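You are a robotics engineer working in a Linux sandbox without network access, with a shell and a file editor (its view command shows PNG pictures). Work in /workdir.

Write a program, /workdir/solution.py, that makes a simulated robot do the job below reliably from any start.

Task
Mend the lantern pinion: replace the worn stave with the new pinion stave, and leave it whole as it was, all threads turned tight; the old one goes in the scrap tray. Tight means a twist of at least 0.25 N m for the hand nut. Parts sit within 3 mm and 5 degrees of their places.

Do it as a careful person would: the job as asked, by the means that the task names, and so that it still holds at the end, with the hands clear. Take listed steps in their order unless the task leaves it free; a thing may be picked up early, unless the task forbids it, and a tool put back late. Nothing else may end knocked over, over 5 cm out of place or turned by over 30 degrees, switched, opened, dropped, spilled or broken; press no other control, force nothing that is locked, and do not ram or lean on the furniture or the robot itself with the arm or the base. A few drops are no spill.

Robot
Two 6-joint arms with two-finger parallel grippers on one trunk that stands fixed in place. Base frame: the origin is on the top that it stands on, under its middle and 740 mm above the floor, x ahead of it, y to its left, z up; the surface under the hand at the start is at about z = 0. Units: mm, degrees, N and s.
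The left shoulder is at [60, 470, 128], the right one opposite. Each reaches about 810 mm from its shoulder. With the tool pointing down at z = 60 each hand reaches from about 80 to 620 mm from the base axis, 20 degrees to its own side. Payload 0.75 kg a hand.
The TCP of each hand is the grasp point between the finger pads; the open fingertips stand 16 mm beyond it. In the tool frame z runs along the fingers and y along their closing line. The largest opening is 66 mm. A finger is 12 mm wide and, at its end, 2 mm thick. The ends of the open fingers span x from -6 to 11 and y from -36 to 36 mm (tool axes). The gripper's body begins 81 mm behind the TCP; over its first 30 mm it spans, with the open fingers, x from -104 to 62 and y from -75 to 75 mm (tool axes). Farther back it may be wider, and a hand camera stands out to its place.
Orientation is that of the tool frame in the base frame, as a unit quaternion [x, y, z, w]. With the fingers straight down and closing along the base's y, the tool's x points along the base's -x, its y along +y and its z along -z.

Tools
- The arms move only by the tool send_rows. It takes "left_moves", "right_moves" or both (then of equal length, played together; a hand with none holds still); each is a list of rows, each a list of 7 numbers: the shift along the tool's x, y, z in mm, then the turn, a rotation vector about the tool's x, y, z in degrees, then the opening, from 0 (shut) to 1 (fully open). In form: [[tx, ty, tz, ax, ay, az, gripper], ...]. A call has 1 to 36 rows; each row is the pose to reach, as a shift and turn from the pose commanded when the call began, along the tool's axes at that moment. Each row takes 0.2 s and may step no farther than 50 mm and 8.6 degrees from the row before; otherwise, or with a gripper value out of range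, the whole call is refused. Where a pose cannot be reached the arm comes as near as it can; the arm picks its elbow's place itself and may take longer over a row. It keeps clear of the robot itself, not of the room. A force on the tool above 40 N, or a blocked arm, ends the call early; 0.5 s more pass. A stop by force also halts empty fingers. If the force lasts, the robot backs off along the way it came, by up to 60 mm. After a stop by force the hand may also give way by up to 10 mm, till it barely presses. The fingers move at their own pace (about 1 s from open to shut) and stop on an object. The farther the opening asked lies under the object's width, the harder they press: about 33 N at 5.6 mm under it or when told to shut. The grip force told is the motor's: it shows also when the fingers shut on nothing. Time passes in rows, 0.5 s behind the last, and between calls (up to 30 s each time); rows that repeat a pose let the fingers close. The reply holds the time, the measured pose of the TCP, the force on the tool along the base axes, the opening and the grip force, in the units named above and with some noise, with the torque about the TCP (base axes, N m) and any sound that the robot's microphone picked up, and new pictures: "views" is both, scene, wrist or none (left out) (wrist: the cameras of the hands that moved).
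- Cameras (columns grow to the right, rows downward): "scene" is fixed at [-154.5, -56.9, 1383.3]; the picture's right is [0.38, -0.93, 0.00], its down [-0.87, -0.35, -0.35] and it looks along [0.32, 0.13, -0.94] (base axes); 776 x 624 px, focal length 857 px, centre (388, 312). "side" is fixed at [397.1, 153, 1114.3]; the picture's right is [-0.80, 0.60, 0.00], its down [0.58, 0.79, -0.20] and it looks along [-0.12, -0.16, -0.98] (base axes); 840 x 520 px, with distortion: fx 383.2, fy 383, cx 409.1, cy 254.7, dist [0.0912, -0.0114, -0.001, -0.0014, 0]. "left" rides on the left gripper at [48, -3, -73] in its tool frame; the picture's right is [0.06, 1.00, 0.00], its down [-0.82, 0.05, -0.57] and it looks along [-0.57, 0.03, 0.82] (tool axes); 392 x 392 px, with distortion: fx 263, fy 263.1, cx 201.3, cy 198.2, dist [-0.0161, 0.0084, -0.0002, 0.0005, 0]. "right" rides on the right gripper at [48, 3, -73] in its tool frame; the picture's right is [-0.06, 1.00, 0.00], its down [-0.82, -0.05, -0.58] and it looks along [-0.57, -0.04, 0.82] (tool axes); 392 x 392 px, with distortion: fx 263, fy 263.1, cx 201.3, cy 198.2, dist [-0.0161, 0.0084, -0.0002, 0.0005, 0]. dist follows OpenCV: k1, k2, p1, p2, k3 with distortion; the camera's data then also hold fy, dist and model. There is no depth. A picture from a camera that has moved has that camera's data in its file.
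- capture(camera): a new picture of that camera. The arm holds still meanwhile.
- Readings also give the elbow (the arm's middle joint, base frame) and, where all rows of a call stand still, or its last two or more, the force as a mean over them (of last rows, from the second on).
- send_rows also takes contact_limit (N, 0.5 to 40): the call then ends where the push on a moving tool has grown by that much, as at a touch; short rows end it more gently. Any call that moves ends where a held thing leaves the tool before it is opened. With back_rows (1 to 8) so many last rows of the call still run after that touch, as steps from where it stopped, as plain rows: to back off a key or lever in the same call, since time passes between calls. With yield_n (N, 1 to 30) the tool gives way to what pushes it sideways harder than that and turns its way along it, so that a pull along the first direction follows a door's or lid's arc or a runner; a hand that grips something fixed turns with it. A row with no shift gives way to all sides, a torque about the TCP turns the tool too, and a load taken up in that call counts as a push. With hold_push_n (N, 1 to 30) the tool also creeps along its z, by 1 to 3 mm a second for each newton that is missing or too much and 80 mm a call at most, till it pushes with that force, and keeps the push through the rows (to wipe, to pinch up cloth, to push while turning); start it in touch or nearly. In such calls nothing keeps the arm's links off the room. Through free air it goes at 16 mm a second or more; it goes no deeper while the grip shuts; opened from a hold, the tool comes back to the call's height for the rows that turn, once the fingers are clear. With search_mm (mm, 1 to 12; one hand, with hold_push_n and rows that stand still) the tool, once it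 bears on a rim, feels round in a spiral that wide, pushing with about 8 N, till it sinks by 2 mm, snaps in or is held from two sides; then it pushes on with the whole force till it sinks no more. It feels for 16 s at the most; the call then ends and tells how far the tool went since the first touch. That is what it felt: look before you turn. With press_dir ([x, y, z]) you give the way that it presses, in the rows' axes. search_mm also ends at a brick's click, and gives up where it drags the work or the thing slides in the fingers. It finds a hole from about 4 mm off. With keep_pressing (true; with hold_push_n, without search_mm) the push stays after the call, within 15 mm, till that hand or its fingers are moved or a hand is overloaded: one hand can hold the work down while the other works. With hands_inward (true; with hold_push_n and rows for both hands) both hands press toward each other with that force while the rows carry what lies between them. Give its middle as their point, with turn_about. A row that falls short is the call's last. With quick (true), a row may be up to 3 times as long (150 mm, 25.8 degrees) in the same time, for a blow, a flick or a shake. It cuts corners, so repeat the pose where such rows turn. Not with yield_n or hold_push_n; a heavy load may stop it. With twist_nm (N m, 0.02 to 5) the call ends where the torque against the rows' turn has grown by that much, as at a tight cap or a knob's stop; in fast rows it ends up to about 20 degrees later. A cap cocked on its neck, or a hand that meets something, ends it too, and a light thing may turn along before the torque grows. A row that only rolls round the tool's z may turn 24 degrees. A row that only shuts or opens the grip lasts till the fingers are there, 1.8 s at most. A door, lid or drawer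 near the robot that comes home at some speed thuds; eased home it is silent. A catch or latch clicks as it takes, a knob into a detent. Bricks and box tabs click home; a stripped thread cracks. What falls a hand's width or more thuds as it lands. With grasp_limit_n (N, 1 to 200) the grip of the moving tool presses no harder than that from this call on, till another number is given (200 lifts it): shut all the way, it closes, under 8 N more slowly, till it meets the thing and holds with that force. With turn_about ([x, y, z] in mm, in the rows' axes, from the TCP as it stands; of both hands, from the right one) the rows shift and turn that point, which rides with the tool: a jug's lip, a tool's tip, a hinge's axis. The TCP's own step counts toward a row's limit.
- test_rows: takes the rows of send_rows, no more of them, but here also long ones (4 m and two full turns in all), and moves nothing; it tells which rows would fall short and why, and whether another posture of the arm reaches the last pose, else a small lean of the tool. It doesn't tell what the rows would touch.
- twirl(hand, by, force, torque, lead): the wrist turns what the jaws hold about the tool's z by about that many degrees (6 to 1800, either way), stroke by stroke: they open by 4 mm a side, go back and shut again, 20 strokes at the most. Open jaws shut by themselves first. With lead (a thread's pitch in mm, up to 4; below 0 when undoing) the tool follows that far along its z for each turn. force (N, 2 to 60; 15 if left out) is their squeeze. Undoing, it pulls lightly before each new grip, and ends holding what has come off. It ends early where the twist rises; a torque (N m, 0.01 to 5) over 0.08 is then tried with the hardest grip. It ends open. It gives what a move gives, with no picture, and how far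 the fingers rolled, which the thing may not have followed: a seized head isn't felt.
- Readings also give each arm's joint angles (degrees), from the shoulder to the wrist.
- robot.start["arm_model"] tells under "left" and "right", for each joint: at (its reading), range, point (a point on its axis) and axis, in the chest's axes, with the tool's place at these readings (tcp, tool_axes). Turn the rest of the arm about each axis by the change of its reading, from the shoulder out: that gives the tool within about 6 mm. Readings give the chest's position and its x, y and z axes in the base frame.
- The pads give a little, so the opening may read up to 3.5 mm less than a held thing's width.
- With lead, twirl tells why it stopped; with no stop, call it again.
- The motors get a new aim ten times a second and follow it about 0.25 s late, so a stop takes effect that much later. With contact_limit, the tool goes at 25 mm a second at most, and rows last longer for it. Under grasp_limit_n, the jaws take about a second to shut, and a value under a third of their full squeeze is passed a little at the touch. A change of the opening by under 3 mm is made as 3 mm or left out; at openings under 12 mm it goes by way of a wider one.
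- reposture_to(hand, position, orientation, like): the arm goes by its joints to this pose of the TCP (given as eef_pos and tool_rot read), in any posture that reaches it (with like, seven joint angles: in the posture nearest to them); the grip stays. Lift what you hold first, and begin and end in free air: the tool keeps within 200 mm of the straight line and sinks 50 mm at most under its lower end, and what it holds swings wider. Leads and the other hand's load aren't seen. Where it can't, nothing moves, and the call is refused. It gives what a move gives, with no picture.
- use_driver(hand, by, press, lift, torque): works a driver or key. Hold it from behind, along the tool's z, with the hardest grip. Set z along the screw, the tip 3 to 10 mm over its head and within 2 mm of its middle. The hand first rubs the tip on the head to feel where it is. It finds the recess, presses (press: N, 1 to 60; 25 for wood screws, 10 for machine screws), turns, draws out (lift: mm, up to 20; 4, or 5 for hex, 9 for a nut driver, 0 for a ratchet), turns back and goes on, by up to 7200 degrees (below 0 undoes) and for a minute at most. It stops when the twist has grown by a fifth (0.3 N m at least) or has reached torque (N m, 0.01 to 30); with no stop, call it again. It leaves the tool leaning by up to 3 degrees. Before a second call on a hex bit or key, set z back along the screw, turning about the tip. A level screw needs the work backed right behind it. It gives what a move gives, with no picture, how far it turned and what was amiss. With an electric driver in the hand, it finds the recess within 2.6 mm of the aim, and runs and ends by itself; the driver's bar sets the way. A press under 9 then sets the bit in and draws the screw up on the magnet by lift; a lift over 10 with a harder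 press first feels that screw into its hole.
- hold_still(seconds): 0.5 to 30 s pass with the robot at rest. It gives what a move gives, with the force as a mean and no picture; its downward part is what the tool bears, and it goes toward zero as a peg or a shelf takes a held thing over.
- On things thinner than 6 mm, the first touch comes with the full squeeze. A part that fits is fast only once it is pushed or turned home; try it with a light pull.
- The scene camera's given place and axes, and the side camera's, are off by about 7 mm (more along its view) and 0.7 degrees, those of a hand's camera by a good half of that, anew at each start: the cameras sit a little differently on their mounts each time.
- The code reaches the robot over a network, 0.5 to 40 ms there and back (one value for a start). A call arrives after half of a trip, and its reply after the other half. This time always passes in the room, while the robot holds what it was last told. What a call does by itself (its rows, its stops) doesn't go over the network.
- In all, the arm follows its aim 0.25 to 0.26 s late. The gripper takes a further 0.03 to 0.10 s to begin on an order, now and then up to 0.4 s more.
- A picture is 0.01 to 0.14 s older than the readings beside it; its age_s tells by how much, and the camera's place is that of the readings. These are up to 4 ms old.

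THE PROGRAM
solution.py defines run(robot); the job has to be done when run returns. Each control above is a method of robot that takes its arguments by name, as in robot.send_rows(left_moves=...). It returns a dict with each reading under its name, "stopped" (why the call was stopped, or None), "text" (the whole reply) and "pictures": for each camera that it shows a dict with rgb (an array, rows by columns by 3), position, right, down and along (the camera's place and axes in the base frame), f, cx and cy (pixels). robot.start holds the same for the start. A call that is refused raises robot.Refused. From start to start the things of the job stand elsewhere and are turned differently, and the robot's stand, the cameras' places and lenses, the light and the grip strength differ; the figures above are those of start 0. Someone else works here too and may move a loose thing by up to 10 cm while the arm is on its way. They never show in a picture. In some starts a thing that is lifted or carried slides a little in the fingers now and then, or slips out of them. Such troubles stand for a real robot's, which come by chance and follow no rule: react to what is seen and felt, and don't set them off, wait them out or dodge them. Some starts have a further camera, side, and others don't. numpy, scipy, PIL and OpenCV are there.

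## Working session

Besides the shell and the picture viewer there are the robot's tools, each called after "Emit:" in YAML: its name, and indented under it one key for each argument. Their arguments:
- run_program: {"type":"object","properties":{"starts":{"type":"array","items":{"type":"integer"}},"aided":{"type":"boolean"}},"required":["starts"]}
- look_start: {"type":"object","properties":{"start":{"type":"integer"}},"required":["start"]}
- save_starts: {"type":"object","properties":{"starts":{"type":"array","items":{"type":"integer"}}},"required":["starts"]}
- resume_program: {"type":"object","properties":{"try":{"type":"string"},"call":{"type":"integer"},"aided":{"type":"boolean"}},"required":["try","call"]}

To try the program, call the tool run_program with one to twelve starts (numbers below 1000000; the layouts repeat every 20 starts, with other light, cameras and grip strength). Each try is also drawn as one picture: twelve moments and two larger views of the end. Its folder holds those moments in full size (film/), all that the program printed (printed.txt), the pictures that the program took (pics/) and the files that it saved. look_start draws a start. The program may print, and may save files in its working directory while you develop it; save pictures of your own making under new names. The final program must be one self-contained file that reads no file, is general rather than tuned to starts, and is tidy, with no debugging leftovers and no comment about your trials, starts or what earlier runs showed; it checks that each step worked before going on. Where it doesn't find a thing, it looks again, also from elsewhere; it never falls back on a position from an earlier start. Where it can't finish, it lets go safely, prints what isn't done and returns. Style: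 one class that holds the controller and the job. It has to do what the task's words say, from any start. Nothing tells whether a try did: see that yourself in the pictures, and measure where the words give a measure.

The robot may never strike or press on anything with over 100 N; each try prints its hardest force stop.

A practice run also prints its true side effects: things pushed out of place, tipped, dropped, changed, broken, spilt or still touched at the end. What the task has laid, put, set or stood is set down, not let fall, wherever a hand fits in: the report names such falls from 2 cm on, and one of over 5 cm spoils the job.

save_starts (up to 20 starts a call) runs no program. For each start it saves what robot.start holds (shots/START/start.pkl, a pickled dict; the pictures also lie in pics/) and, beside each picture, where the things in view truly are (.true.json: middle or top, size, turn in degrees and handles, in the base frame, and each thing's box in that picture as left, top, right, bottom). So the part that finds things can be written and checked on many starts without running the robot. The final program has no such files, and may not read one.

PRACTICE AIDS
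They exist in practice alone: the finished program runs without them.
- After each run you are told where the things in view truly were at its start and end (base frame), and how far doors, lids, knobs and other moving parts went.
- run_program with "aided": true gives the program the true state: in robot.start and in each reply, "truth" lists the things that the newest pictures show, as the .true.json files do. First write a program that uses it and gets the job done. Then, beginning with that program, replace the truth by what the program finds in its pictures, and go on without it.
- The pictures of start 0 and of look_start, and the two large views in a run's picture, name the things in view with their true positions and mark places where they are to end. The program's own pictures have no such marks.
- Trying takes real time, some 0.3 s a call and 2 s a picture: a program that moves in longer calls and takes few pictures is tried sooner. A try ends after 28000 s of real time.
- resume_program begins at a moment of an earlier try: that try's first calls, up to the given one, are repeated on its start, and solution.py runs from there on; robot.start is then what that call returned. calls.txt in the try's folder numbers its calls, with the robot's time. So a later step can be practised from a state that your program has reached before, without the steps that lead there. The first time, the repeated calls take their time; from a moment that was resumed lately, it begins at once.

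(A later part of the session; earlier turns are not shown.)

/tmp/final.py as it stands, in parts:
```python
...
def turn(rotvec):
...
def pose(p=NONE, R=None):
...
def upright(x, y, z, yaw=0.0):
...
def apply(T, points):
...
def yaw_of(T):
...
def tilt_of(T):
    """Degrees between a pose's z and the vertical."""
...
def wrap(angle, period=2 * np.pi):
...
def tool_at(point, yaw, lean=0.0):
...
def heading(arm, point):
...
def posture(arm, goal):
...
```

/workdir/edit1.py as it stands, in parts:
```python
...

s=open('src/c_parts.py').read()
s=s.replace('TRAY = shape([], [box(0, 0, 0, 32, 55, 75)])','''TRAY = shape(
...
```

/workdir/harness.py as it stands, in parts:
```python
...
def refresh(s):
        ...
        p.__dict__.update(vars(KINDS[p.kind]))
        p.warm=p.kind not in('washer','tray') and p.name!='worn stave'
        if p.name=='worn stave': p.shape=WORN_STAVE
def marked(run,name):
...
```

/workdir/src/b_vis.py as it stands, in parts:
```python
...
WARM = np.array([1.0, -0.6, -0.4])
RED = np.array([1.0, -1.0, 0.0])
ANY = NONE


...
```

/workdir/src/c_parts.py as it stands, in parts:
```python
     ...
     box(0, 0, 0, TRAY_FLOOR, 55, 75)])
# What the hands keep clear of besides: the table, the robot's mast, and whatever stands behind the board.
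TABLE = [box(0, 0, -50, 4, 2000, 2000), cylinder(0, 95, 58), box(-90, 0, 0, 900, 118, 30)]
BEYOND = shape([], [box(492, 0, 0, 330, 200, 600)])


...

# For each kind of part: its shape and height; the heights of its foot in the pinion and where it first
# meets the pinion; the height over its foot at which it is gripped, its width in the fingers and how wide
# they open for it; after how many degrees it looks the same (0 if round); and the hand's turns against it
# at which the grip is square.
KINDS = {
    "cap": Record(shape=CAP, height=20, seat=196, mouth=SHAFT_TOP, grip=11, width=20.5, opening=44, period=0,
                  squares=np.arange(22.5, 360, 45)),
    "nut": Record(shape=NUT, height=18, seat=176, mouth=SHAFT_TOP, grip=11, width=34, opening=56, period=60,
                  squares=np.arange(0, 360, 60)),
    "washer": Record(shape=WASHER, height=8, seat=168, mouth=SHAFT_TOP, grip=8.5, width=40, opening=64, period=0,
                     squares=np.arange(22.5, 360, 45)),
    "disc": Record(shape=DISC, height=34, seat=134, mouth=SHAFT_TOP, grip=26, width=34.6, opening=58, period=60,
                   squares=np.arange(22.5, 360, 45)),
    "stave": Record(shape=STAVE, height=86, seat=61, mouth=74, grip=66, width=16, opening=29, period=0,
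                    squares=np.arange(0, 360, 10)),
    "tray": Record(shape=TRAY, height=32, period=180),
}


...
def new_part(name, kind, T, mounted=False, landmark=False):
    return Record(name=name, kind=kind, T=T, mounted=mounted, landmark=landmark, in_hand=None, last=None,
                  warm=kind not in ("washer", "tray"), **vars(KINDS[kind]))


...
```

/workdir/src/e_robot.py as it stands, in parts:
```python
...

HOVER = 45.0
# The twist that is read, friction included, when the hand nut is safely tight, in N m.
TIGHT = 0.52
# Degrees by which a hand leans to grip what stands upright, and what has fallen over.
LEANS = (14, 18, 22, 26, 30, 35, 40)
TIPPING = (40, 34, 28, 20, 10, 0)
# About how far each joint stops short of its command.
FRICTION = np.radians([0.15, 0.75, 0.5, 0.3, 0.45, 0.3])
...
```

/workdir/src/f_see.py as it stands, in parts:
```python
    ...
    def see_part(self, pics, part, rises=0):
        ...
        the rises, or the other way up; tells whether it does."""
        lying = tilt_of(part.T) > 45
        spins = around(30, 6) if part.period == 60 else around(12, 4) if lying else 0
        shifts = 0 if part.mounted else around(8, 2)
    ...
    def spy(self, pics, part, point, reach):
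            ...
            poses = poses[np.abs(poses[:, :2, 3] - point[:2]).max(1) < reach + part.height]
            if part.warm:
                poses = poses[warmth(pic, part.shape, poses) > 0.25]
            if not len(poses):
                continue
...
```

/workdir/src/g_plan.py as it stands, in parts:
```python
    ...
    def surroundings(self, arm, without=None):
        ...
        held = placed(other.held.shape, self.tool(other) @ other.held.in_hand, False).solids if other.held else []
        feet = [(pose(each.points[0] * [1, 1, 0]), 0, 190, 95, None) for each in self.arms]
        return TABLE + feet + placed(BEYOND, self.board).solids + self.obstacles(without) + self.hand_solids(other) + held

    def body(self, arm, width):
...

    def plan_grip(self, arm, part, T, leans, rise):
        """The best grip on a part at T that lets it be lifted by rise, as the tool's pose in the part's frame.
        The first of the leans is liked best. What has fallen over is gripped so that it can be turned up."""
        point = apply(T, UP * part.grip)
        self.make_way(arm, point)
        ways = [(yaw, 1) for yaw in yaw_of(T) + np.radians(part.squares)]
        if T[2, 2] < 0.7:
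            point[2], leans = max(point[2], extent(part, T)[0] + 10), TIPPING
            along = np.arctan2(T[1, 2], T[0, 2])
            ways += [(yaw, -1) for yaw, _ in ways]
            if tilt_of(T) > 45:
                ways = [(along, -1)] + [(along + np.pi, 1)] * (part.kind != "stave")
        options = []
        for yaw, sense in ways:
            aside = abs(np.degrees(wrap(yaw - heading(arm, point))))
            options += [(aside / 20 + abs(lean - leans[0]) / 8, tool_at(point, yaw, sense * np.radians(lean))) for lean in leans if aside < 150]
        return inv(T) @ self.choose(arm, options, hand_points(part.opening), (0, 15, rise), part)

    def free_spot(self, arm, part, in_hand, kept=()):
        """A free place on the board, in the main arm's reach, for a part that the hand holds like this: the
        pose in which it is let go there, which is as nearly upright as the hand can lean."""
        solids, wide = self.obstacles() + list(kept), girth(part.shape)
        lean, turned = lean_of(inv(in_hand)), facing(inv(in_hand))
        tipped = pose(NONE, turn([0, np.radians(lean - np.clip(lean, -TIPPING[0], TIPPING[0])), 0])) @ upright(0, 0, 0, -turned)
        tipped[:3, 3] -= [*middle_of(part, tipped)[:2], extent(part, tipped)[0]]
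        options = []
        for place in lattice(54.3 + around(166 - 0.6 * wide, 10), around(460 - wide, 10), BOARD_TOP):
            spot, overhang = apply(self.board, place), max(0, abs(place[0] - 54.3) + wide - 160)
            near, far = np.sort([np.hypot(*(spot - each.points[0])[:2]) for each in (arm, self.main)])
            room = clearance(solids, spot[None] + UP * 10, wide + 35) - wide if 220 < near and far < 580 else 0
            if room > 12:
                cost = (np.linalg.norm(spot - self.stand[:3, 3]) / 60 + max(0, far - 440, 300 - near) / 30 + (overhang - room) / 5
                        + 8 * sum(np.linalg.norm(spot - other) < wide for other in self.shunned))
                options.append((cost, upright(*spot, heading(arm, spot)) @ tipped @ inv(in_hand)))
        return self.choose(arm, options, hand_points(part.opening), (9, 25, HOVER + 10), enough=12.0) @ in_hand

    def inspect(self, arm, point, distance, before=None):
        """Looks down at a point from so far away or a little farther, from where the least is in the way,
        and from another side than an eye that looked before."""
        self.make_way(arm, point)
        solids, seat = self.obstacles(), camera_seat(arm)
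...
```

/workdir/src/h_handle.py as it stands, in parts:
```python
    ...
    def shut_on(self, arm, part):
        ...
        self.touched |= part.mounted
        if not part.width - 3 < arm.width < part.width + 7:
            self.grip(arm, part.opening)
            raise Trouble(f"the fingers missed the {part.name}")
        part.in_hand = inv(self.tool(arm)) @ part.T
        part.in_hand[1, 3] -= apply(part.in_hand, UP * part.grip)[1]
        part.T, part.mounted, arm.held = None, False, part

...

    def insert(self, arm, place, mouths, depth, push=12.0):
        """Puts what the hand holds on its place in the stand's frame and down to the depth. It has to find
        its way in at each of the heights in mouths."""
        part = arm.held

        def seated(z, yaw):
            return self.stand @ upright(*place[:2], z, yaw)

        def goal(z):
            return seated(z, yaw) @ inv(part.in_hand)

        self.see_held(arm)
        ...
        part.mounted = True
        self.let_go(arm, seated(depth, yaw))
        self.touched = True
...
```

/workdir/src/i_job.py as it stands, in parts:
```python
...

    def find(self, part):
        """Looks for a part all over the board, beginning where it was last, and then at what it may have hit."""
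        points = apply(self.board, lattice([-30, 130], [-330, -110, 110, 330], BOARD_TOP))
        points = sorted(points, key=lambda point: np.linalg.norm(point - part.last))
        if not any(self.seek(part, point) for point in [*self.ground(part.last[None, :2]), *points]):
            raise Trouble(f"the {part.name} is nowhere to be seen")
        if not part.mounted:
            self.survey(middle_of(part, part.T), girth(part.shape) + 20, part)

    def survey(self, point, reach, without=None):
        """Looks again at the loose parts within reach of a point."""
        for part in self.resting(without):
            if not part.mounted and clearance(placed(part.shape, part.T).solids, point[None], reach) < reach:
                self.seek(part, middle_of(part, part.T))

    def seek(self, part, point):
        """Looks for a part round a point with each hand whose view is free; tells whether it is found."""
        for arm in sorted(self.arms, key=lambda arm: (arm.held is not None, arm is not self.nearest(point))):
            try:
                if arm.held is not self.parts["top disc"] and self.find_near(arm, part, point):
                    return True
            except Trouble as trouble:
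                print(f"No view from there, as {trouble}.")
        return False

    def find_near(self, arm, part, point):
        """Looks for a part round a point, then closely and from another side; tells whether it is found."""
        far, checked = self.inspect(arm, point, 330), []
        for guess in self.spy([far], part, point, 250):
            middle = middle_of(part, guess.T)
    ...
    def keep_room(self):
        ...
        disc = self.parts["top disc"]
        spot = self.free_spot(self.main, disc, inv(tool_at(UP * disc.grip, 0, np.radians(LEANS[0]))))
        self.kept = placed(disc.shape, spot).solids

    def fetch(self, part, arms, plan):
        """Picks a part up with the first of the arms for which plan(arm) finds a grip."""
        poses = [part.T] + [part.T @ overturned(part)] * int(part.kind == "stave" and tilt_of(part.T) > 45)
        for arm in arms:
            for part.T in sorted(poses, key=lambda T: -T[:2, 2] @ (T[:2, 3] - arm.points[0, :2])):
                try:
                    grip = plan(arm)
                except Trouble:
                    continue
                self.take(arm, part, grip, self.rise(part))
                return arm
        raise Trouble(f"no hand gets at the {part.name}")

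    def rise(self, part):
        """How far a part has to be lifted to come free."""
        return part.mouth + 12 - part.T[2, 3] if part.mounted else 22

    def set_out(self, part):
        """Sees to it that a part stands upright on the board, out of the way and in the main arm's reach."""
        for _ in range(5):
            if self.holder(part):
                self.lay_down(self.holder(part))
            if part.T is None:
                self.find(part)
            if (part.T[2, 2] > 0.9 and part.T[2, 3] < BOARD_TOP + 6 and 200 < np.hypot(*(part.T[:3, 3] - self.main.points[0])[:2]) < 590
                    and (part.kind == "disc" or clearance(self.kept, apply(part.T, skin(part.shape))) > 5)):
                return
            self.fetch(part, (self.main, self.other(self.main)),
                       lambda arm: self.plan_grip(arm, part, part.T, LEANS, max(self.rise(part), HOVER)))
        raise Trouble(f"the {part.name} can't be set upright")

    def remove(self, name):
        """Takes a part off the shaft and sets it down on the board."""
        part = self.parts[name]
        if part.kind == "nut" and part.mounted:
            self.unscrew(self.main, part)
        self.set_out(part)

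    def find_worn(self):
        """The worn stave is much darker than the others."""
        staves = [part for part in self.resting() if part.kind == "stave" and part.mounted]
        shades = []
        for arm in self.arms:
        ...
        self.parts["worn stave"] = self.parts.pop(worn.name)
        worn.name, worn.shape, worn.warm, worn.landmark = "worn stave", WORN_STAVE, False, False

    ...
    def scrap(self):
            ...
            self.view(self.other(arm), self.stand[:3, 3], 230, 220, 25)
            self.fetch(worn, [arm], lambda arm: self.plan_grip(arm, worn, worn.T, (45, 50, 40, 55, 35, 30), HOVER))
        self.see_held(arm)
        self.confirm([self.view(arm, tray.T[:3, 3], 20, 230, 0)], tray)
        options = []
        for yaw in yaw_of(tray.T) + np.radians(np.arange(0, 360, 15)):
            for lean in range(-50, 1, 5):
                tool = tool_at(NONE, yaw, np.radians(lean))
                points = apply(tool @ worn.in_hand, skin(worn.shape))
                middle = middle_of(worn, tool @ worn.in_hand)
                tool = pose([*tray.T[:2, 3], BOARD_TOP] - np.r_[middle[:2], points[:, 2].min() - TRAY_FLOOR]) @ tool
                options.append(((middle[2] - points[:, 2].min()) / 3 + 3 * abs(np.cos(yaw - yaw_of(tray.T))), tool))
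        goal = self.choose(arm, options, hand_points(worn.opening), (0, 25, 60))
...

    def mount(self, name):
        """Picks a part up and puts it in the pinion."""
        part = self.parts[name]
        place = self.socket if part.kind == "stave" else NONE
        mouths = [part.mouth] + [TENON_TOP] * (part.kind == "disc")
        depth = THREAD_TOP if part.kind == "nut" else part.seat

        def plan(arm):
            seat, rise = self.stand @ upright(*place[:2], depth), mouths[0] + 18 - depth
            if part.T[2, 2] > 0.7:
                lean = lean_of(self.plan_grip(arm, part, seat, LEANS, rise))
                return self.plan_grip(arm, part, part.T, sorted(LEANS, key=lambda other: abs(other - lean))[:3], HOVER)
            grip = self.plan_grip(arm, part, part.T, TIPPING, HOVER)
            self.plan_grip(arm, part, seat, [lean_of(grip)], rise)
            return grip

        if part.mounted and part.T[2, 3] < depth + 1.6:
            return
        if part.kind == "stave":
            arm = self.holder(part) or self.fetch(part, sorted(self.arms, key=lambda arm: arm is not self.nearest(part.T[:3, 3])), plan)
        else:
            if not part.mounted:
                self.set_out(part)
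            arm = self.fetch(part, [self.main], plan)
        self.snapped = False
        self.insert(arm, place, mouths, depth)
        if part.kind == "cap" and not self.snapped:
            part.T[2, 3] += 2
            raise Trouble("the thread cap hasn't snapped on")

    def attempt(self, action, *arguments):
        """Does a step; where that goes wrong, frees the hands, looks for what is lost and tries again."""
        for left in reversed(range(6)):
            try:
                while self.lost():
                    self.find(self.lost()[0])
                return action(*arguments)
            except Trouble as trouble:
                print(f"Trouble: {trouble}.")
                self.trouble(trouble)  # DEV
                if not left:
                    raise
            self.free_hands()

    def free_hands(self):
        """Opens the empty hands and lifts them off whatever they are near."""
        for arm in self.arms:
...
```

View /workdir/view/m.png

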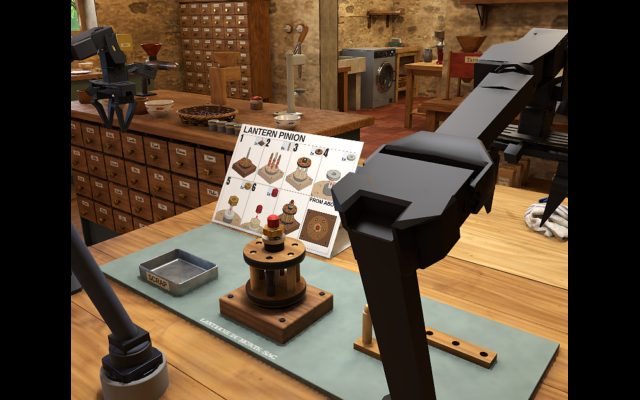

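```bash
cd /workdir && python3 - <<'E'
from ed import *
# ---- things
rep('''# What the hands keep clear of besides: the table, the robot's mast, and whatever stands behind the board.
TABLE = [box(0, 0, -50, 4, 2000, 2000), cylinder(0, 95, 58), box(-90, 0, 0, 900, 118, 30)]
BEYOND = shape([], [box(492, 0, 0, 330, 200, 600)])
''','''# What the hands keep clear of besides: the table and the robot's mast; an arm's foot; the board itself and
# whatever stands behind it.
TABLE = [box(0, 0, -50, -4, 2000, 2000), cylinder(0, 95, 58), box(-90, 0, 0, 900, 118, 30)]
FOOT = shape([], [cylinder(0, 22, 108), cylinder(0, 190, 62)])
BENCH = shape([], [box(54.3, 0, 0, BOARD_TOP - 4, 174, 468), box(492, 0, 0, 330, 200, 600)])
''')
rep('''        feet = [(pose(each.points[0] * [1, 1, 0]), 0, 190, 95, None) for each in self.arms]
        return TABLE + feet + placed(BEYOND, self.board).solids + self.obstacles(without) + self.hand_solids(other) + held
''','''        fixed = joined([placed(BENCH, self.board), *[placed(FOOT, pose(each.points[0] * [1, 1, 0])) for each in self.arms]])
        return TABLE + fixed.solids + self.obstacles(without) + self.hand_solids(other) + held
''')
s=open('src/c_parts.py').read()
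a=s.index('# For each kind of part'); b=s.index('STACK = ')
s=s[:a]+'''# For each kind of part: its shape and height; the heights of its foot in the pinion and where it first
# meets the pinion; the height over its foot at which it is gripped, its width in the fingers and how wide
# they open for it; after how many degrees it looks the same (0 if round); the hand's turns against it at
# which the grip is square; the tilts at which it can come to rest; and a tint that it has at least.
KINDS = {
    "cap": Record(shape=CAP, height=20, seat=196, mouth=SHAFT_TOP, grip=11, width=20.5, opening=44, period=0,
                  squares=np.arange(22.5, 360, 45), tilts=(0, 90, 135, 180), tint=(RED, 0.6)),
    "nut": Record(shape=NUT, height=18, seat=176, mouth=SHAFT_TOP, grip=11, width=34, opening=56, period=60,
                  squares=np.arange(0, 360, 60), tilts=(0, 90, 180), tint=(AMBER, 0.25)),
    "washer": Record(shape=WASHER, height=8, seat=168, mouth=SHAFT_TOP, grip=8.5, width=40, opening=64, period=0,
                     squares=np.arange(22.5, 360, 45), tilts=(0, 90), tint=(-AMBER, -0.7)),
    "disc": Record(shape=DISC, height=34, seat=134, mouth=SHAFT_TOP, grip=26, width=34.6, opening=58, period=60,
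                   squares=np.arange(22.5, 360, 45), tilts=(0,), tint=(AMBER, 0.25)),
    "stave": Record(shape=STAVE, height=86, seat=61, mouth=74, grip=66, width=16, opening=29, period=0,
                    squares=np.arange(0, 360, 10), tilts=(0, 90), tint=(AMBER, 0.25)),
    "tray": Record(shape=TRAY, height=32, period=180, tilts=(0,), tint=(ANY, -1)),
}
'''+s[b:]
open('src/c_parts.py','w').write(s)
rep('''RED = np.array([1.0, -1.0, 0.0])
''','''RED = np.array([1.0, -1.0, 0.0])
AMBER = np.array([1.0, 0.0, -1.0])
''')
redef('warmth','''
def tinted(pic, thing, poses, key, least):
    """Those of the poses at which the picture's colour inside a round shape leans at least so far toward the key."""
    _, z0, z1, r, _ = max(thing.solids, key=lambda solid: solid[3] * (solid[2] - solid[1]))
    points = np.vstack([0.6 * r * spokes(5) + UP * (z0 + z1) / 2, np.outer([0.8 * z0 + 0.2 * z1, 0.2 * z0 + 0.8 * z1], UP)])
    views = inv(pic.eye) @ poses
    at = np.clip(project(pic, points @ views[:, :3, :3].transpose(0, 2, 1) + views[:, None, :3, 3]), 0, pic.size - 1).astype(int)
    return poses[np.median(np.log(pic.image[at[..., 1], at[..., 0]] + 10) @ key, 1) > least]
''')
rep('''            if part.warm:
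                poses = poses[warmth(pic, part.shape, poses) > 0.25]
''','''            poses = tinted(pic, part.shape, poses, *part.tint)
''')
rep('''in_hand=None, last=None,
                  warm=kind not in ("washer", "tray"), **vars(KINDS[kind]))''','''in_hand=None, last=None,
                  **vars(KINDS[kind]))''')
rep('''worn.name, worn.shape, worn.warm, worn.landmark = "worn stave", WORN_STAVE, False, False''','''worn.name, worn.shape, worn.tint, worn.landmark = "worn stave", WORN_STAVE, (ANY, -1), False''')
redef('rests','''
def grounded(part, R):
    """The pose with the turn R in which a part rests on the level z = 0, its middle over the origin."""
    T = pose(NONE, R)
    return pose(-np.r_[middle_of(part, T)[:2], extent(part, T)[0]], R)


def rests(part):
    """For each way in which a part can lie on a level surface, its poses about a point in all turns that differ."""
    ways = []
    for tilt in part.tilts:
        period = (180 if part.kind in ("stave", "washer") else 360) if tilt % 180 else part.period or 1
        rest = grounded(part, turn([0, np.radians(tilt), 0]) @ turn(UP * np.radians(part.period / 2)))
        ways.append(poses_of(0, 0, 0, 0, 0, np.arange(0, period, 6 if period == 180 else 12)) @ rest)
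    return ways
''')
rep('lying = tilt_of(part.T) > 45\n        spins','lying = tilt_of(part.T) > 20\n        spins')
# ---- planning
rep('''# Degrees by which a hand leans to grip what stands upright, and what has fallen over.
LEANS = (14, 18, 22, 26, 30, 35, 40)
TIPPING = (40, 34, 28, 20, 10, 0)
''','''# Degrees by which a hand leans to grip: those that suit the pinion, and all that it can take.
LEANS = (14, 18, 22, 26, 30, 35, 40)
SLANTS = (*LEANS, 7, 0, -10, -20, -28, -34, -40)
''')
meth('plan_grip','''
    def plan_grip(self, arm, part, T, leans, rise):
        """The best grip on a part at T that lets it be lifted by rise, as the tool's pose in the part's frame.
        It is liked best if the hand, with the part upright in it, has the first of the leans."""
        self.make_way(arm, middle_of(part, T))
        yaws, backs, lowest = yaw_of(T) + np.radians(part.squares), [0], -np.inf
        if T[2, 2] < 0.9:
            leans, lowest = (leans[0], *SLANTS), extent(part, T)[0] + 10
        if tilt_of(T) > 20:
            yaws, backs = np.arctan2(T[1, 2], T[0, 2]) + np.array([0, np.pi]), np.arange(0, max(1, part.grip - 15), 12)
        options = []
        for yaw, lean, back in lattice(yaws, leans, backs):
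            point = np.maximum(apply(T, UP * (part.grip - back)), [-np.inf, -np.inf, lowest])
            tool, aside = tool_at(point, yaw, np.radians(lean)), abs(np.degrees(wrap(yaw - heading(arm, point))))
            options += [(aside / 20 + abs(lean_of(inv(T) @ tool) - leans[0]) / 8 + back / 3, tool)] * int(aside < 160)
        return inv(T) @ self.choose(arm, options, hand_points(part.opening), (0, 15, rise), part)

    def plan_seat(self, arm, part, in_hand, place, rise):
        """The best turn about the vertical, in the stand's frame, with which a part that is held like this
        comes down by rise to a place."""
        options = []
        for yaw in np.radians(np.arange(0, 360, 60 if part.kind == "disc" else 10)):
            tool = self.stand @ upright(*place, yaw) @ inv(in_hand)
            aside = abs(np.degrees(wrap(facing(tool) - heading(arm, self.stand[:3, 3]))))
            options += [(aside / 20, tool)] * int(aside < 110)
        return yaw_of(inv(self.stand) @ self.choose(arm, options, hand_points(part.opening), (0, 15, rise), part) @ in_hand)
''')
meth('free_spot','''
    def free_spot(self, arm, part, in_hand, kept=()):
        """A free place on the board, in the main arm's reach, for a part that the hand holds like this: the
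        pose in which it is let go there, as nearly upright as the hand can lean, but a stave lying flat."""
        lean = lean_of(inv(in_hand))
        tilt = lean - np.clip(lean, min(SLANTS), max(SLANTS))
        if part.kind == "stave" and abs(lean) > 42:
            tilt = 90 * np.sign(lean)
        rest = grounded(part, turn([0, np.radians(tilt), 0]) @ turn(-UP * facing(inv(in_hand))))
        solids, wide = self.obstacles() + list(kept), np.hypot(*apply(rest, skin(part.shape))[:, :2].T).max()
        options = []
        for place in lattice(54.3 + around(166 - 0.6 * wide, 10), around(460 - wide, 10), BOARD_TOP):
            spot, overhang = apply(self.board, place), max(0, abs(place[0] - 54.3) + wide - 160)
            near, far = np.sort([np.hypot(*(spot - each.points[0])[:2]) for each in (arm, self.main)])
            room = clearance(solids, spot[None] + UP * 10, wide + 35) - wide if 220 < near and far < 580 else 0
            if room > 12:
                cost = (np.linalg.norm(spot - self.stand[:3, 3]) / 60 + max(0, far - 440, 300 - near) / 30 + (overhang - room) / 5
                        + 8 * sum(np.linalg.norm(spot - other) < wide for other in self.shunned))
                options += [(cost + abs(aside) / 15, upright(*spot, heading(arm, spot) + np.radians(aside)) @ rest @ inv(in_hand))
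                            for aside in ((0, -45, 45) if lean > 25 else (0,))]
        return self.choose(arm, options, hand_points(part.opening), (9, 25, HOVER + 10), enough=12.0) @ in_hand
''')
rep('''        options = []
        for yaw in np.radians(np.arange(0, 360, 60 if part.kind == "disc" else 10)):
            aside = abs(np.degrees(wrap(facing(goal(depth)) - heading(arm, self.stand[:3, 3]))))
            options += [(aside / 20, goal(depth))] * int(aside < 110)
        best = self.choose(arm, options, hand_points(part.opening), (0, 15, mouths[0] + 18 - depth))
        yaw = yaw_of(inv(self.stand) @ best @ part.in_hand)
        self.watch(self.other(arm), seated(mouths[0] + 10, 0)[:3, 3])
''','''        yaw = self.plan_seat(arm, part, part.in_hand, place, mouths[0] + 18 - depth)
        self.watch(self.other(arm), seated(mouths[0] + 10)[:3, 3])
''')
rep('''    def insert(self, arm, place, mouths, depth, push=12.0):
        """Puts what the hand holds on its place in the stand's frame and down to the depth. It has to find
        its way in at each of the heights in mouths."""
        part = arm.held

        def seated(z, yaw):
            return self.stand @ upright(*place[:2], z, yaw)

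        def goal(z):
            return seated(z, yaw) @ inv(part.in_hand)
''','''    def insert(self, arm, place, mouths, push=12.0):
        """Puts what the hand holds down on its place in the stand's frame. It has to find its way in at each
        of the heights in mouths."""
        part, depth = arm.held, place[2]

        def seated(z):
            return self.stand @ upright(*place[:2], z, yaw)

        def goal(z):
            return seated(z) @ inv(part.in_hand)
''')
rep('self.let_go(arm, seated(depth, yaw))','self.let_go(arm, seated(depth))')
rep('''        if not part.width - 3 < arm.width < part.width + 7:
            self.grip(arm, part.opening)''','''        if not 0.7 * part.width < arm.width < part.width + 7:
            self.grip(arm, part.opening)''')
rep('''        part.in_hand[1, 3] -= apply(part.in_hand, UP * part.grip)[1]
''','''        part.in_hand[1, 3] -= apply(part.in_hand, UP * apply(inv(part.in_hand), PAD)[2])[1]
''')
# ---- finding
s=open('src/i_job.py').read()
a=s.index('    def find(self, part):'); b=s.index('    def find_near(')
s=s[:a]+'''    def find(self, part):
        """Looks for a part all over the table, beginning where it was last, and then at what it may have hit."""
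        points = self.ground(apply(self.board, lattice([-130, 0, 130], [-330, -110, 110, 330], 0))[:, :2])
        points = [*self.ground(part.last[None, :2]), *sorted(points, key=lambda point: np.linalg.norm(point - part.last))]
        if not any(self.seek(part, point, rank) for rank in (0, 1) for point in points):
            raise Trouble(f"the {part.name} is nowhere to be seen")
        if not part.mounted:
            self.survey(middle_of(part, part.T), girth(part.shape) + 20, part)

    def survey(self, point, reach, without=None):
        """Looks again at the loose parts within reach of a point."""
        for part in self.resting(without):
            if not part.mounted and clearance(placed(part.shape, part.T).solids, point[None], reach) < reach:
                self.seek(part, middle_of(part, part.T), 0)

    def seek(self, part, point, rank):
        """Looks for a part round a point with the hand that is best placed for that (rank 0) or with the
        other; tells whether it is found."""
        arm = sorted(self.arms, key=lambda arm: (arm.held is not None, arm is not self.nearest(point)))[rank]
        try:
            if arm.held is self.parts["top disc"] or not self.find_near(arm, part, point):
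                return False
            if arm is not self.nearest(part.T[:3, 3]):
                self.park(arm)
        except Trouble as trouble:
            print(f"No view from there, as {trouble}.")
        return part.T is not None

'''+s[b:]
open('src/i_job.py','w').write(s)
# ---- the job
meth('fetch','''
    def fetch(self, part, arms, plan):
        """Picks a part up with the first of the arms for which plan(arm) finds a grip; tells whether one does."""
        poses = [part.T] + [part.T @ overturned(part)] * int(part.kind in ("stave", "washer") and tilt_of(part.T) > 45)
        for arm in arms:
            for part.T in sorted(poses, key=lambda T: -T[:2, 2] @ (T[:2, 3] - arm.points[0, :2])):
                try:
                    grip = plan(arm)
                except Trouble:
                    continue
                self.take(arm, part, grip, self.rise(part))
                return True
        return False

    def fetch_anyhow(self, part):
        """Picks a part up with whatever grip and hand get at it."""
        if not self.fetch(part, (self.main, self.other(self.main)),
                          lambda arm: self.plan_grip(arm, part, part.T, SLANTS, max(self.rise(part), HOVER))):
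            raise Trouble(f"no hand gets at the {part.name}")
''')
meth('set_out','''
    def set_out(self, part):
        """Sees to it that a part rests on the board, out of the way and in the main arm's reach, and that it
        stands upright unless it is a stave."""
        for _ in range(6):
            if self.holder(part):
                self.lay_down(self.holder(part))
            if part.T is None:
                self.find(part)
            if ((part.T[2, 2] > 0.9 or part.kind == "stave") and abs(extent(part, part.T)[0] - BOARD_TOP) < 6
                    and 200 < np.hypot(*(part.T[:3, 3] - self.main.points[0])[:2]) < 590
                    and (part.kind == "disc" or clearance(self.kept, apply(part.T, skin(part.shape))) > 5)):
                return
            self.fetch_anyhow(part)
        raise Trouble(f"the {part.name} can't be set upright")

    def pick(self, part, arms, plan):
        """Picks a part up with a grip that plan(arm) finds; if there is none, first moves it to a free place."""
        for _ in range(3):
            if self.fetch(part, arms, plan):
                return self.holder(part)
            self.fetch_anyhow(part)
            self.set_out(part)
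        raise Trouble(f"the {part.name} can't be gripped as it has to be")
''')
rep('''            self.fetch(worn, [arm], lambda arm: self.plan_grip(arm, worn, worn.T, (45, 50, 40, 55, 35, 30), HOVER))
''','''            self.pick(worn, [arm], lambda arm: self.plan_grip(arm, worn, worn.T, (45, 50, 40, 55, 35, 30), HOVER))
''')
meth('mount','''
    def mount(self, name):
        """Picks a part up and puts it in the pinion."""
        part = self.parts[name]
        place = self.socket if part.kind == "stave" else UP * (THREAD_TOP if part.kind == "nut" else part.seat)
        mouths = [part.mouth] + [TENON_TOP] * (part.kind == "disc")

        def plan(arm):
            leans, rise = LEANS, mouths[0] + 18 - place[2]
            if part.T[2, 2] > 0.9:
                lean = lean_of(self.plan_grip(arm, part, self.stand @ pose(place), LEANS, rise))
                leans = sorted(LEANS, key=lambda other: abs(other - lean))[:3]
            grip = self.plan_grip(arm, part, part.T, leans, HOVER)
            self.plan_seat(arm, part, inv(grip), place, rise)
            return grip

        if not (part.mounted and part.T[2, 3] < place[2] + 1.6 and (part.kind != "cap" or self.snapped)):
            if part.kind == "stave":
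                arm = self.holder(part) or self.pick(part, sorted(self.arms, key=lambda arm: arm is not self.nearest(part.T[:3, 3])), plan)
            else:
                if not part.mounted:
                    self.set_out(part)
                arm = self.pick(part, [self.main], plan)
            self.snapped = False
            self.insert(arm, place, mouths)
        if part.kind == "cap" and not self.snapped:
            raise Trouble("the thread cap hasn't snapped on")
''')
meth('attempt','''
    def attempt(self, action, *arguments):
        """Does a step; where that goes wrong, frees the hands, looks for what is lost and tries again."""
        for count in range(1, TRIES + 1):
            try:
                if count > 1 and self.parts:
                    self.free_hands(park=count > 2)
                while self.lost():
                    self.find(self.lost()[0])
                return action(*arguments)
            except Trouble as trouble:
                print(f"Trouble: {trouble}.")
                self.trouble(trouble)  # DEV
                if count == TRIES:
                    raise
''')
meth('free_hands','''
    def free_hands(self, park):
        """Opens the empty hands, lifts them off whatever they are near, and perhaps parks them."""
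        for arm in self.arms:
            if not arm.held:
                if arm.opening == 0:
                    self.relax(arm)
                    self.grip(arm, min(FULL_OPENING, arm.width + 20))
                pads = apply(self.tool(arm), PAD)
                if any(np.linalg.norm(part.last - pads) < 80 for part in self.lost()) or clearance(self.obstacles(), pads[None]) < 15:
                    self.lift(arm, 35, stride=5.0)
                if park:
                    self.park(arm)
''')
rep('''                self.free_hands()
                if arm.held:''','''                self.free_hands(park=False)
                if arm.held:''')
rep('''HOVER = 45.0
''','''HOVER = 45.0
TRIES = 7
''')
s=open('harness.py').read()
s=s.replace("""        p.warm=p.kind not in('washer','tray') and p.name!='worn stave'
        if p.name=='worn stave': p.shape=WORN_STAVE""","""        if p.name=='worn stave': p.shape=WORN_STAVE; p.tint=(ANY,-1)""")
open('harness.py','w').write(s)
E
grep -n TIPPING src/*.py
cat > t16.py <<'E'
from harness import *
import time
s=marked('029_start100','t2'); arm=s.main; p=arm.held; o=s.other(arm); o.q=posture(o,perch(o,0.0))
t=time.time(); print(s.free_spot(arm,p,p.in_hand,s.kept),time.time()-t)
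s=marked('029_start114','t2'); arm=s.main; p=s.parts['hand nut']; s.make_way=lambda *a:0
try: s.plan_grip(arm,p,p.T,SLANTS,45)
except Trouble as t: print(t)
s=marked('029_start101','t4'); arm=s.main; p=s.parts['new stave']; s.make_way=lambda *a:0
for T in (p.T,p.T@overturned(p)):
    try:
        g=s.plan_grip(arm,p,T,LEANS,45); print('lean',lean_of(g),apply(g,PAD))
        s.free_spot(arm,p,inv(g),s.kept)
        s.plan_seat(arm,p,inv(g),s.socket,31)
    except Trouble as t: print(t)
for run,c,name,P in (('029_start116',299,'hand nut',[254,-126,12]),('029_start113',60,'thread cap',[270,130,12]),('029_start100',58,'thread cap',[266,-97,12])):
    fs=sorted(glob.glob(f'runs/{run}/ov/*look.pkl')); c=next(int(f.split('/')[-1][:4]) for f in fs if int(f.split('/')[-1][:4])>=c)
    s,pic=at(run,c); s.keep=lambda *a:0; t=time.time(); s.spy([pic],s.parts[name],np.array(P,float),250); print(run,c,time.time()-t)
E
python3 t16.py
```

```text
chosen right [ 275. -177.   35.] yaw 8 lean 40 cost room ease [-1.6 12.  25.6]
[[   0.95   -0.15    0.28  274.54]
 [   0.14    0.99    0.04 -177.09]
 [  -0.28   -0.      0.96   14.97]
 [   0.      0.      0.      1.  ]] 8.729727029800415
chosen right [ 158. -351.   19.] yaw 22 lean -20 cost room ease [ 5.7  1.9 31.3]
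chosen right [ 269. -171.   33.] yaw 88 lean 18 cost room ease [13.4  7.2 19.3]
lean 108.0 [-1.92  0.   66.  ]
chosen right [ 315. -378.   32.] yaw 20 lean 18 cost room ease [ 0.6 12.  13.1]
the right hand finds no room
chosen right [ 267. -203.   33.] yaw 88 lean 7 cost room ease [17.9  7.8 28.5]
lean -83.0 [-1.92 -0.   54.  ]
chosen right [ 285. -389.   32.] yaw 20 lean 7 cost room ease [ 0.6 12.  26.2]
the right hand finds no room
spy hand nut False 37 87 credit [0.28] [   0.    -0.     1.   252.6 -128.4   12. ]
spy hand nut False 80 114 credit [0.35] [  1.   -0.    0.  204.8 -23.7  28.4]
spy hand nut False 39 137 credit [0.23] [  -0.     0.    -1.   249.1 -134.6   30. ]
029_start116 299 8.592775106430054
spy thread cap False 40 71 credit [0.45] [ -0.    0.1   1.  268.9 163.3  12. ]
spy thread cap False 38 73 credit [0.44] [  0.9  -0.4  -0.  259.6 167.2  22.6]
spy thread cap False 63 63 credit [0.9] [ -0.4  -0.6  -0.7 270.2 166.9  30.5]
spy thread cap False 30 63 credit [0.37] [  0.   -0.   -1.  267.9 164.7  31.9]
029_start113 60 1.6272468566894531
029_start100 58 1.034071922302246
```

```bash
cd /workdir && ls && wc -l src/*.py && cat build.py && cat solution.py | head -40
```

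```text
__pycache__
big.py
build.py
bundle.pkl
bundle.py
bundle2.py
calib_model.py
caltest.py
chk.py
dev.py
dev_solution.py
drops.py
ed.py
edit1.py
err.pkl
err1.py
err2.py
exp.py
fing1.py
fing2.py
fing3.py
harness.py
hist.py
kin.py
lagfit.py
lg.sh
montage.py
old
ov.py
pics
plot.py
probe4.py
raw.py
runs
shapefit.py
shots
shp.py
sid.py
sid2.py
sid3.py
sid4.py
sid5.py
solution.py
src
start0
stiff.py
t1.py
t10.py
t11.py
t12.py
t13.py
t14.py
t15.py
t16.py
t17.py
t2.py
t3.py
t4.py
t5.py
t6.py
t7.py
t8.py
t9.py
view
    85 src/a_geo.py
   417 src/b_vis.py
   199 src/c_parts.py
   203 src/d_arm.py
   179 src/e_robot.py
   195 src/f_see.py
   153 src/g_plan.py
   210 src/h_handle.py
   319 src/i_job.py
  1960 total
"""builds the self-contained file"""
import glob,sys
s='\n\n'.join(open(f).read().strip('\n')+'\n' for f in sorted(glob.glob('/workdir/src/[a-z]_*.py')))
lines=[l for l in s.split('\n') if '# DEV' not in l]
s='\n'.join(lines)
import re
s=re.sub(r'\n{3,}(    \S)',r'\n\n\1',s)      # one blank line inside the class
s=re.sub(r'\n{4,}','\n\n\n',s)
open(sys.argv[1] if len(sys.argv)>1 else '/workdir/solution.py','w').write(s)
compile(s,'x','exec'); print(len(s.split('\n')),'lines; longest',max(map(len,s.split('\n'))))
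import sys; sys.path.insert(0,'/workdir')
from harness import *
def run(robot):
    n=start_number(); K=list(CARRIES); j=Dev(robot); j.most=12
    j.drops=draw_drops([K[(n+k)%10] for k in (0,1,4,5,7)],n); print(j.drops)
    j.go()
```

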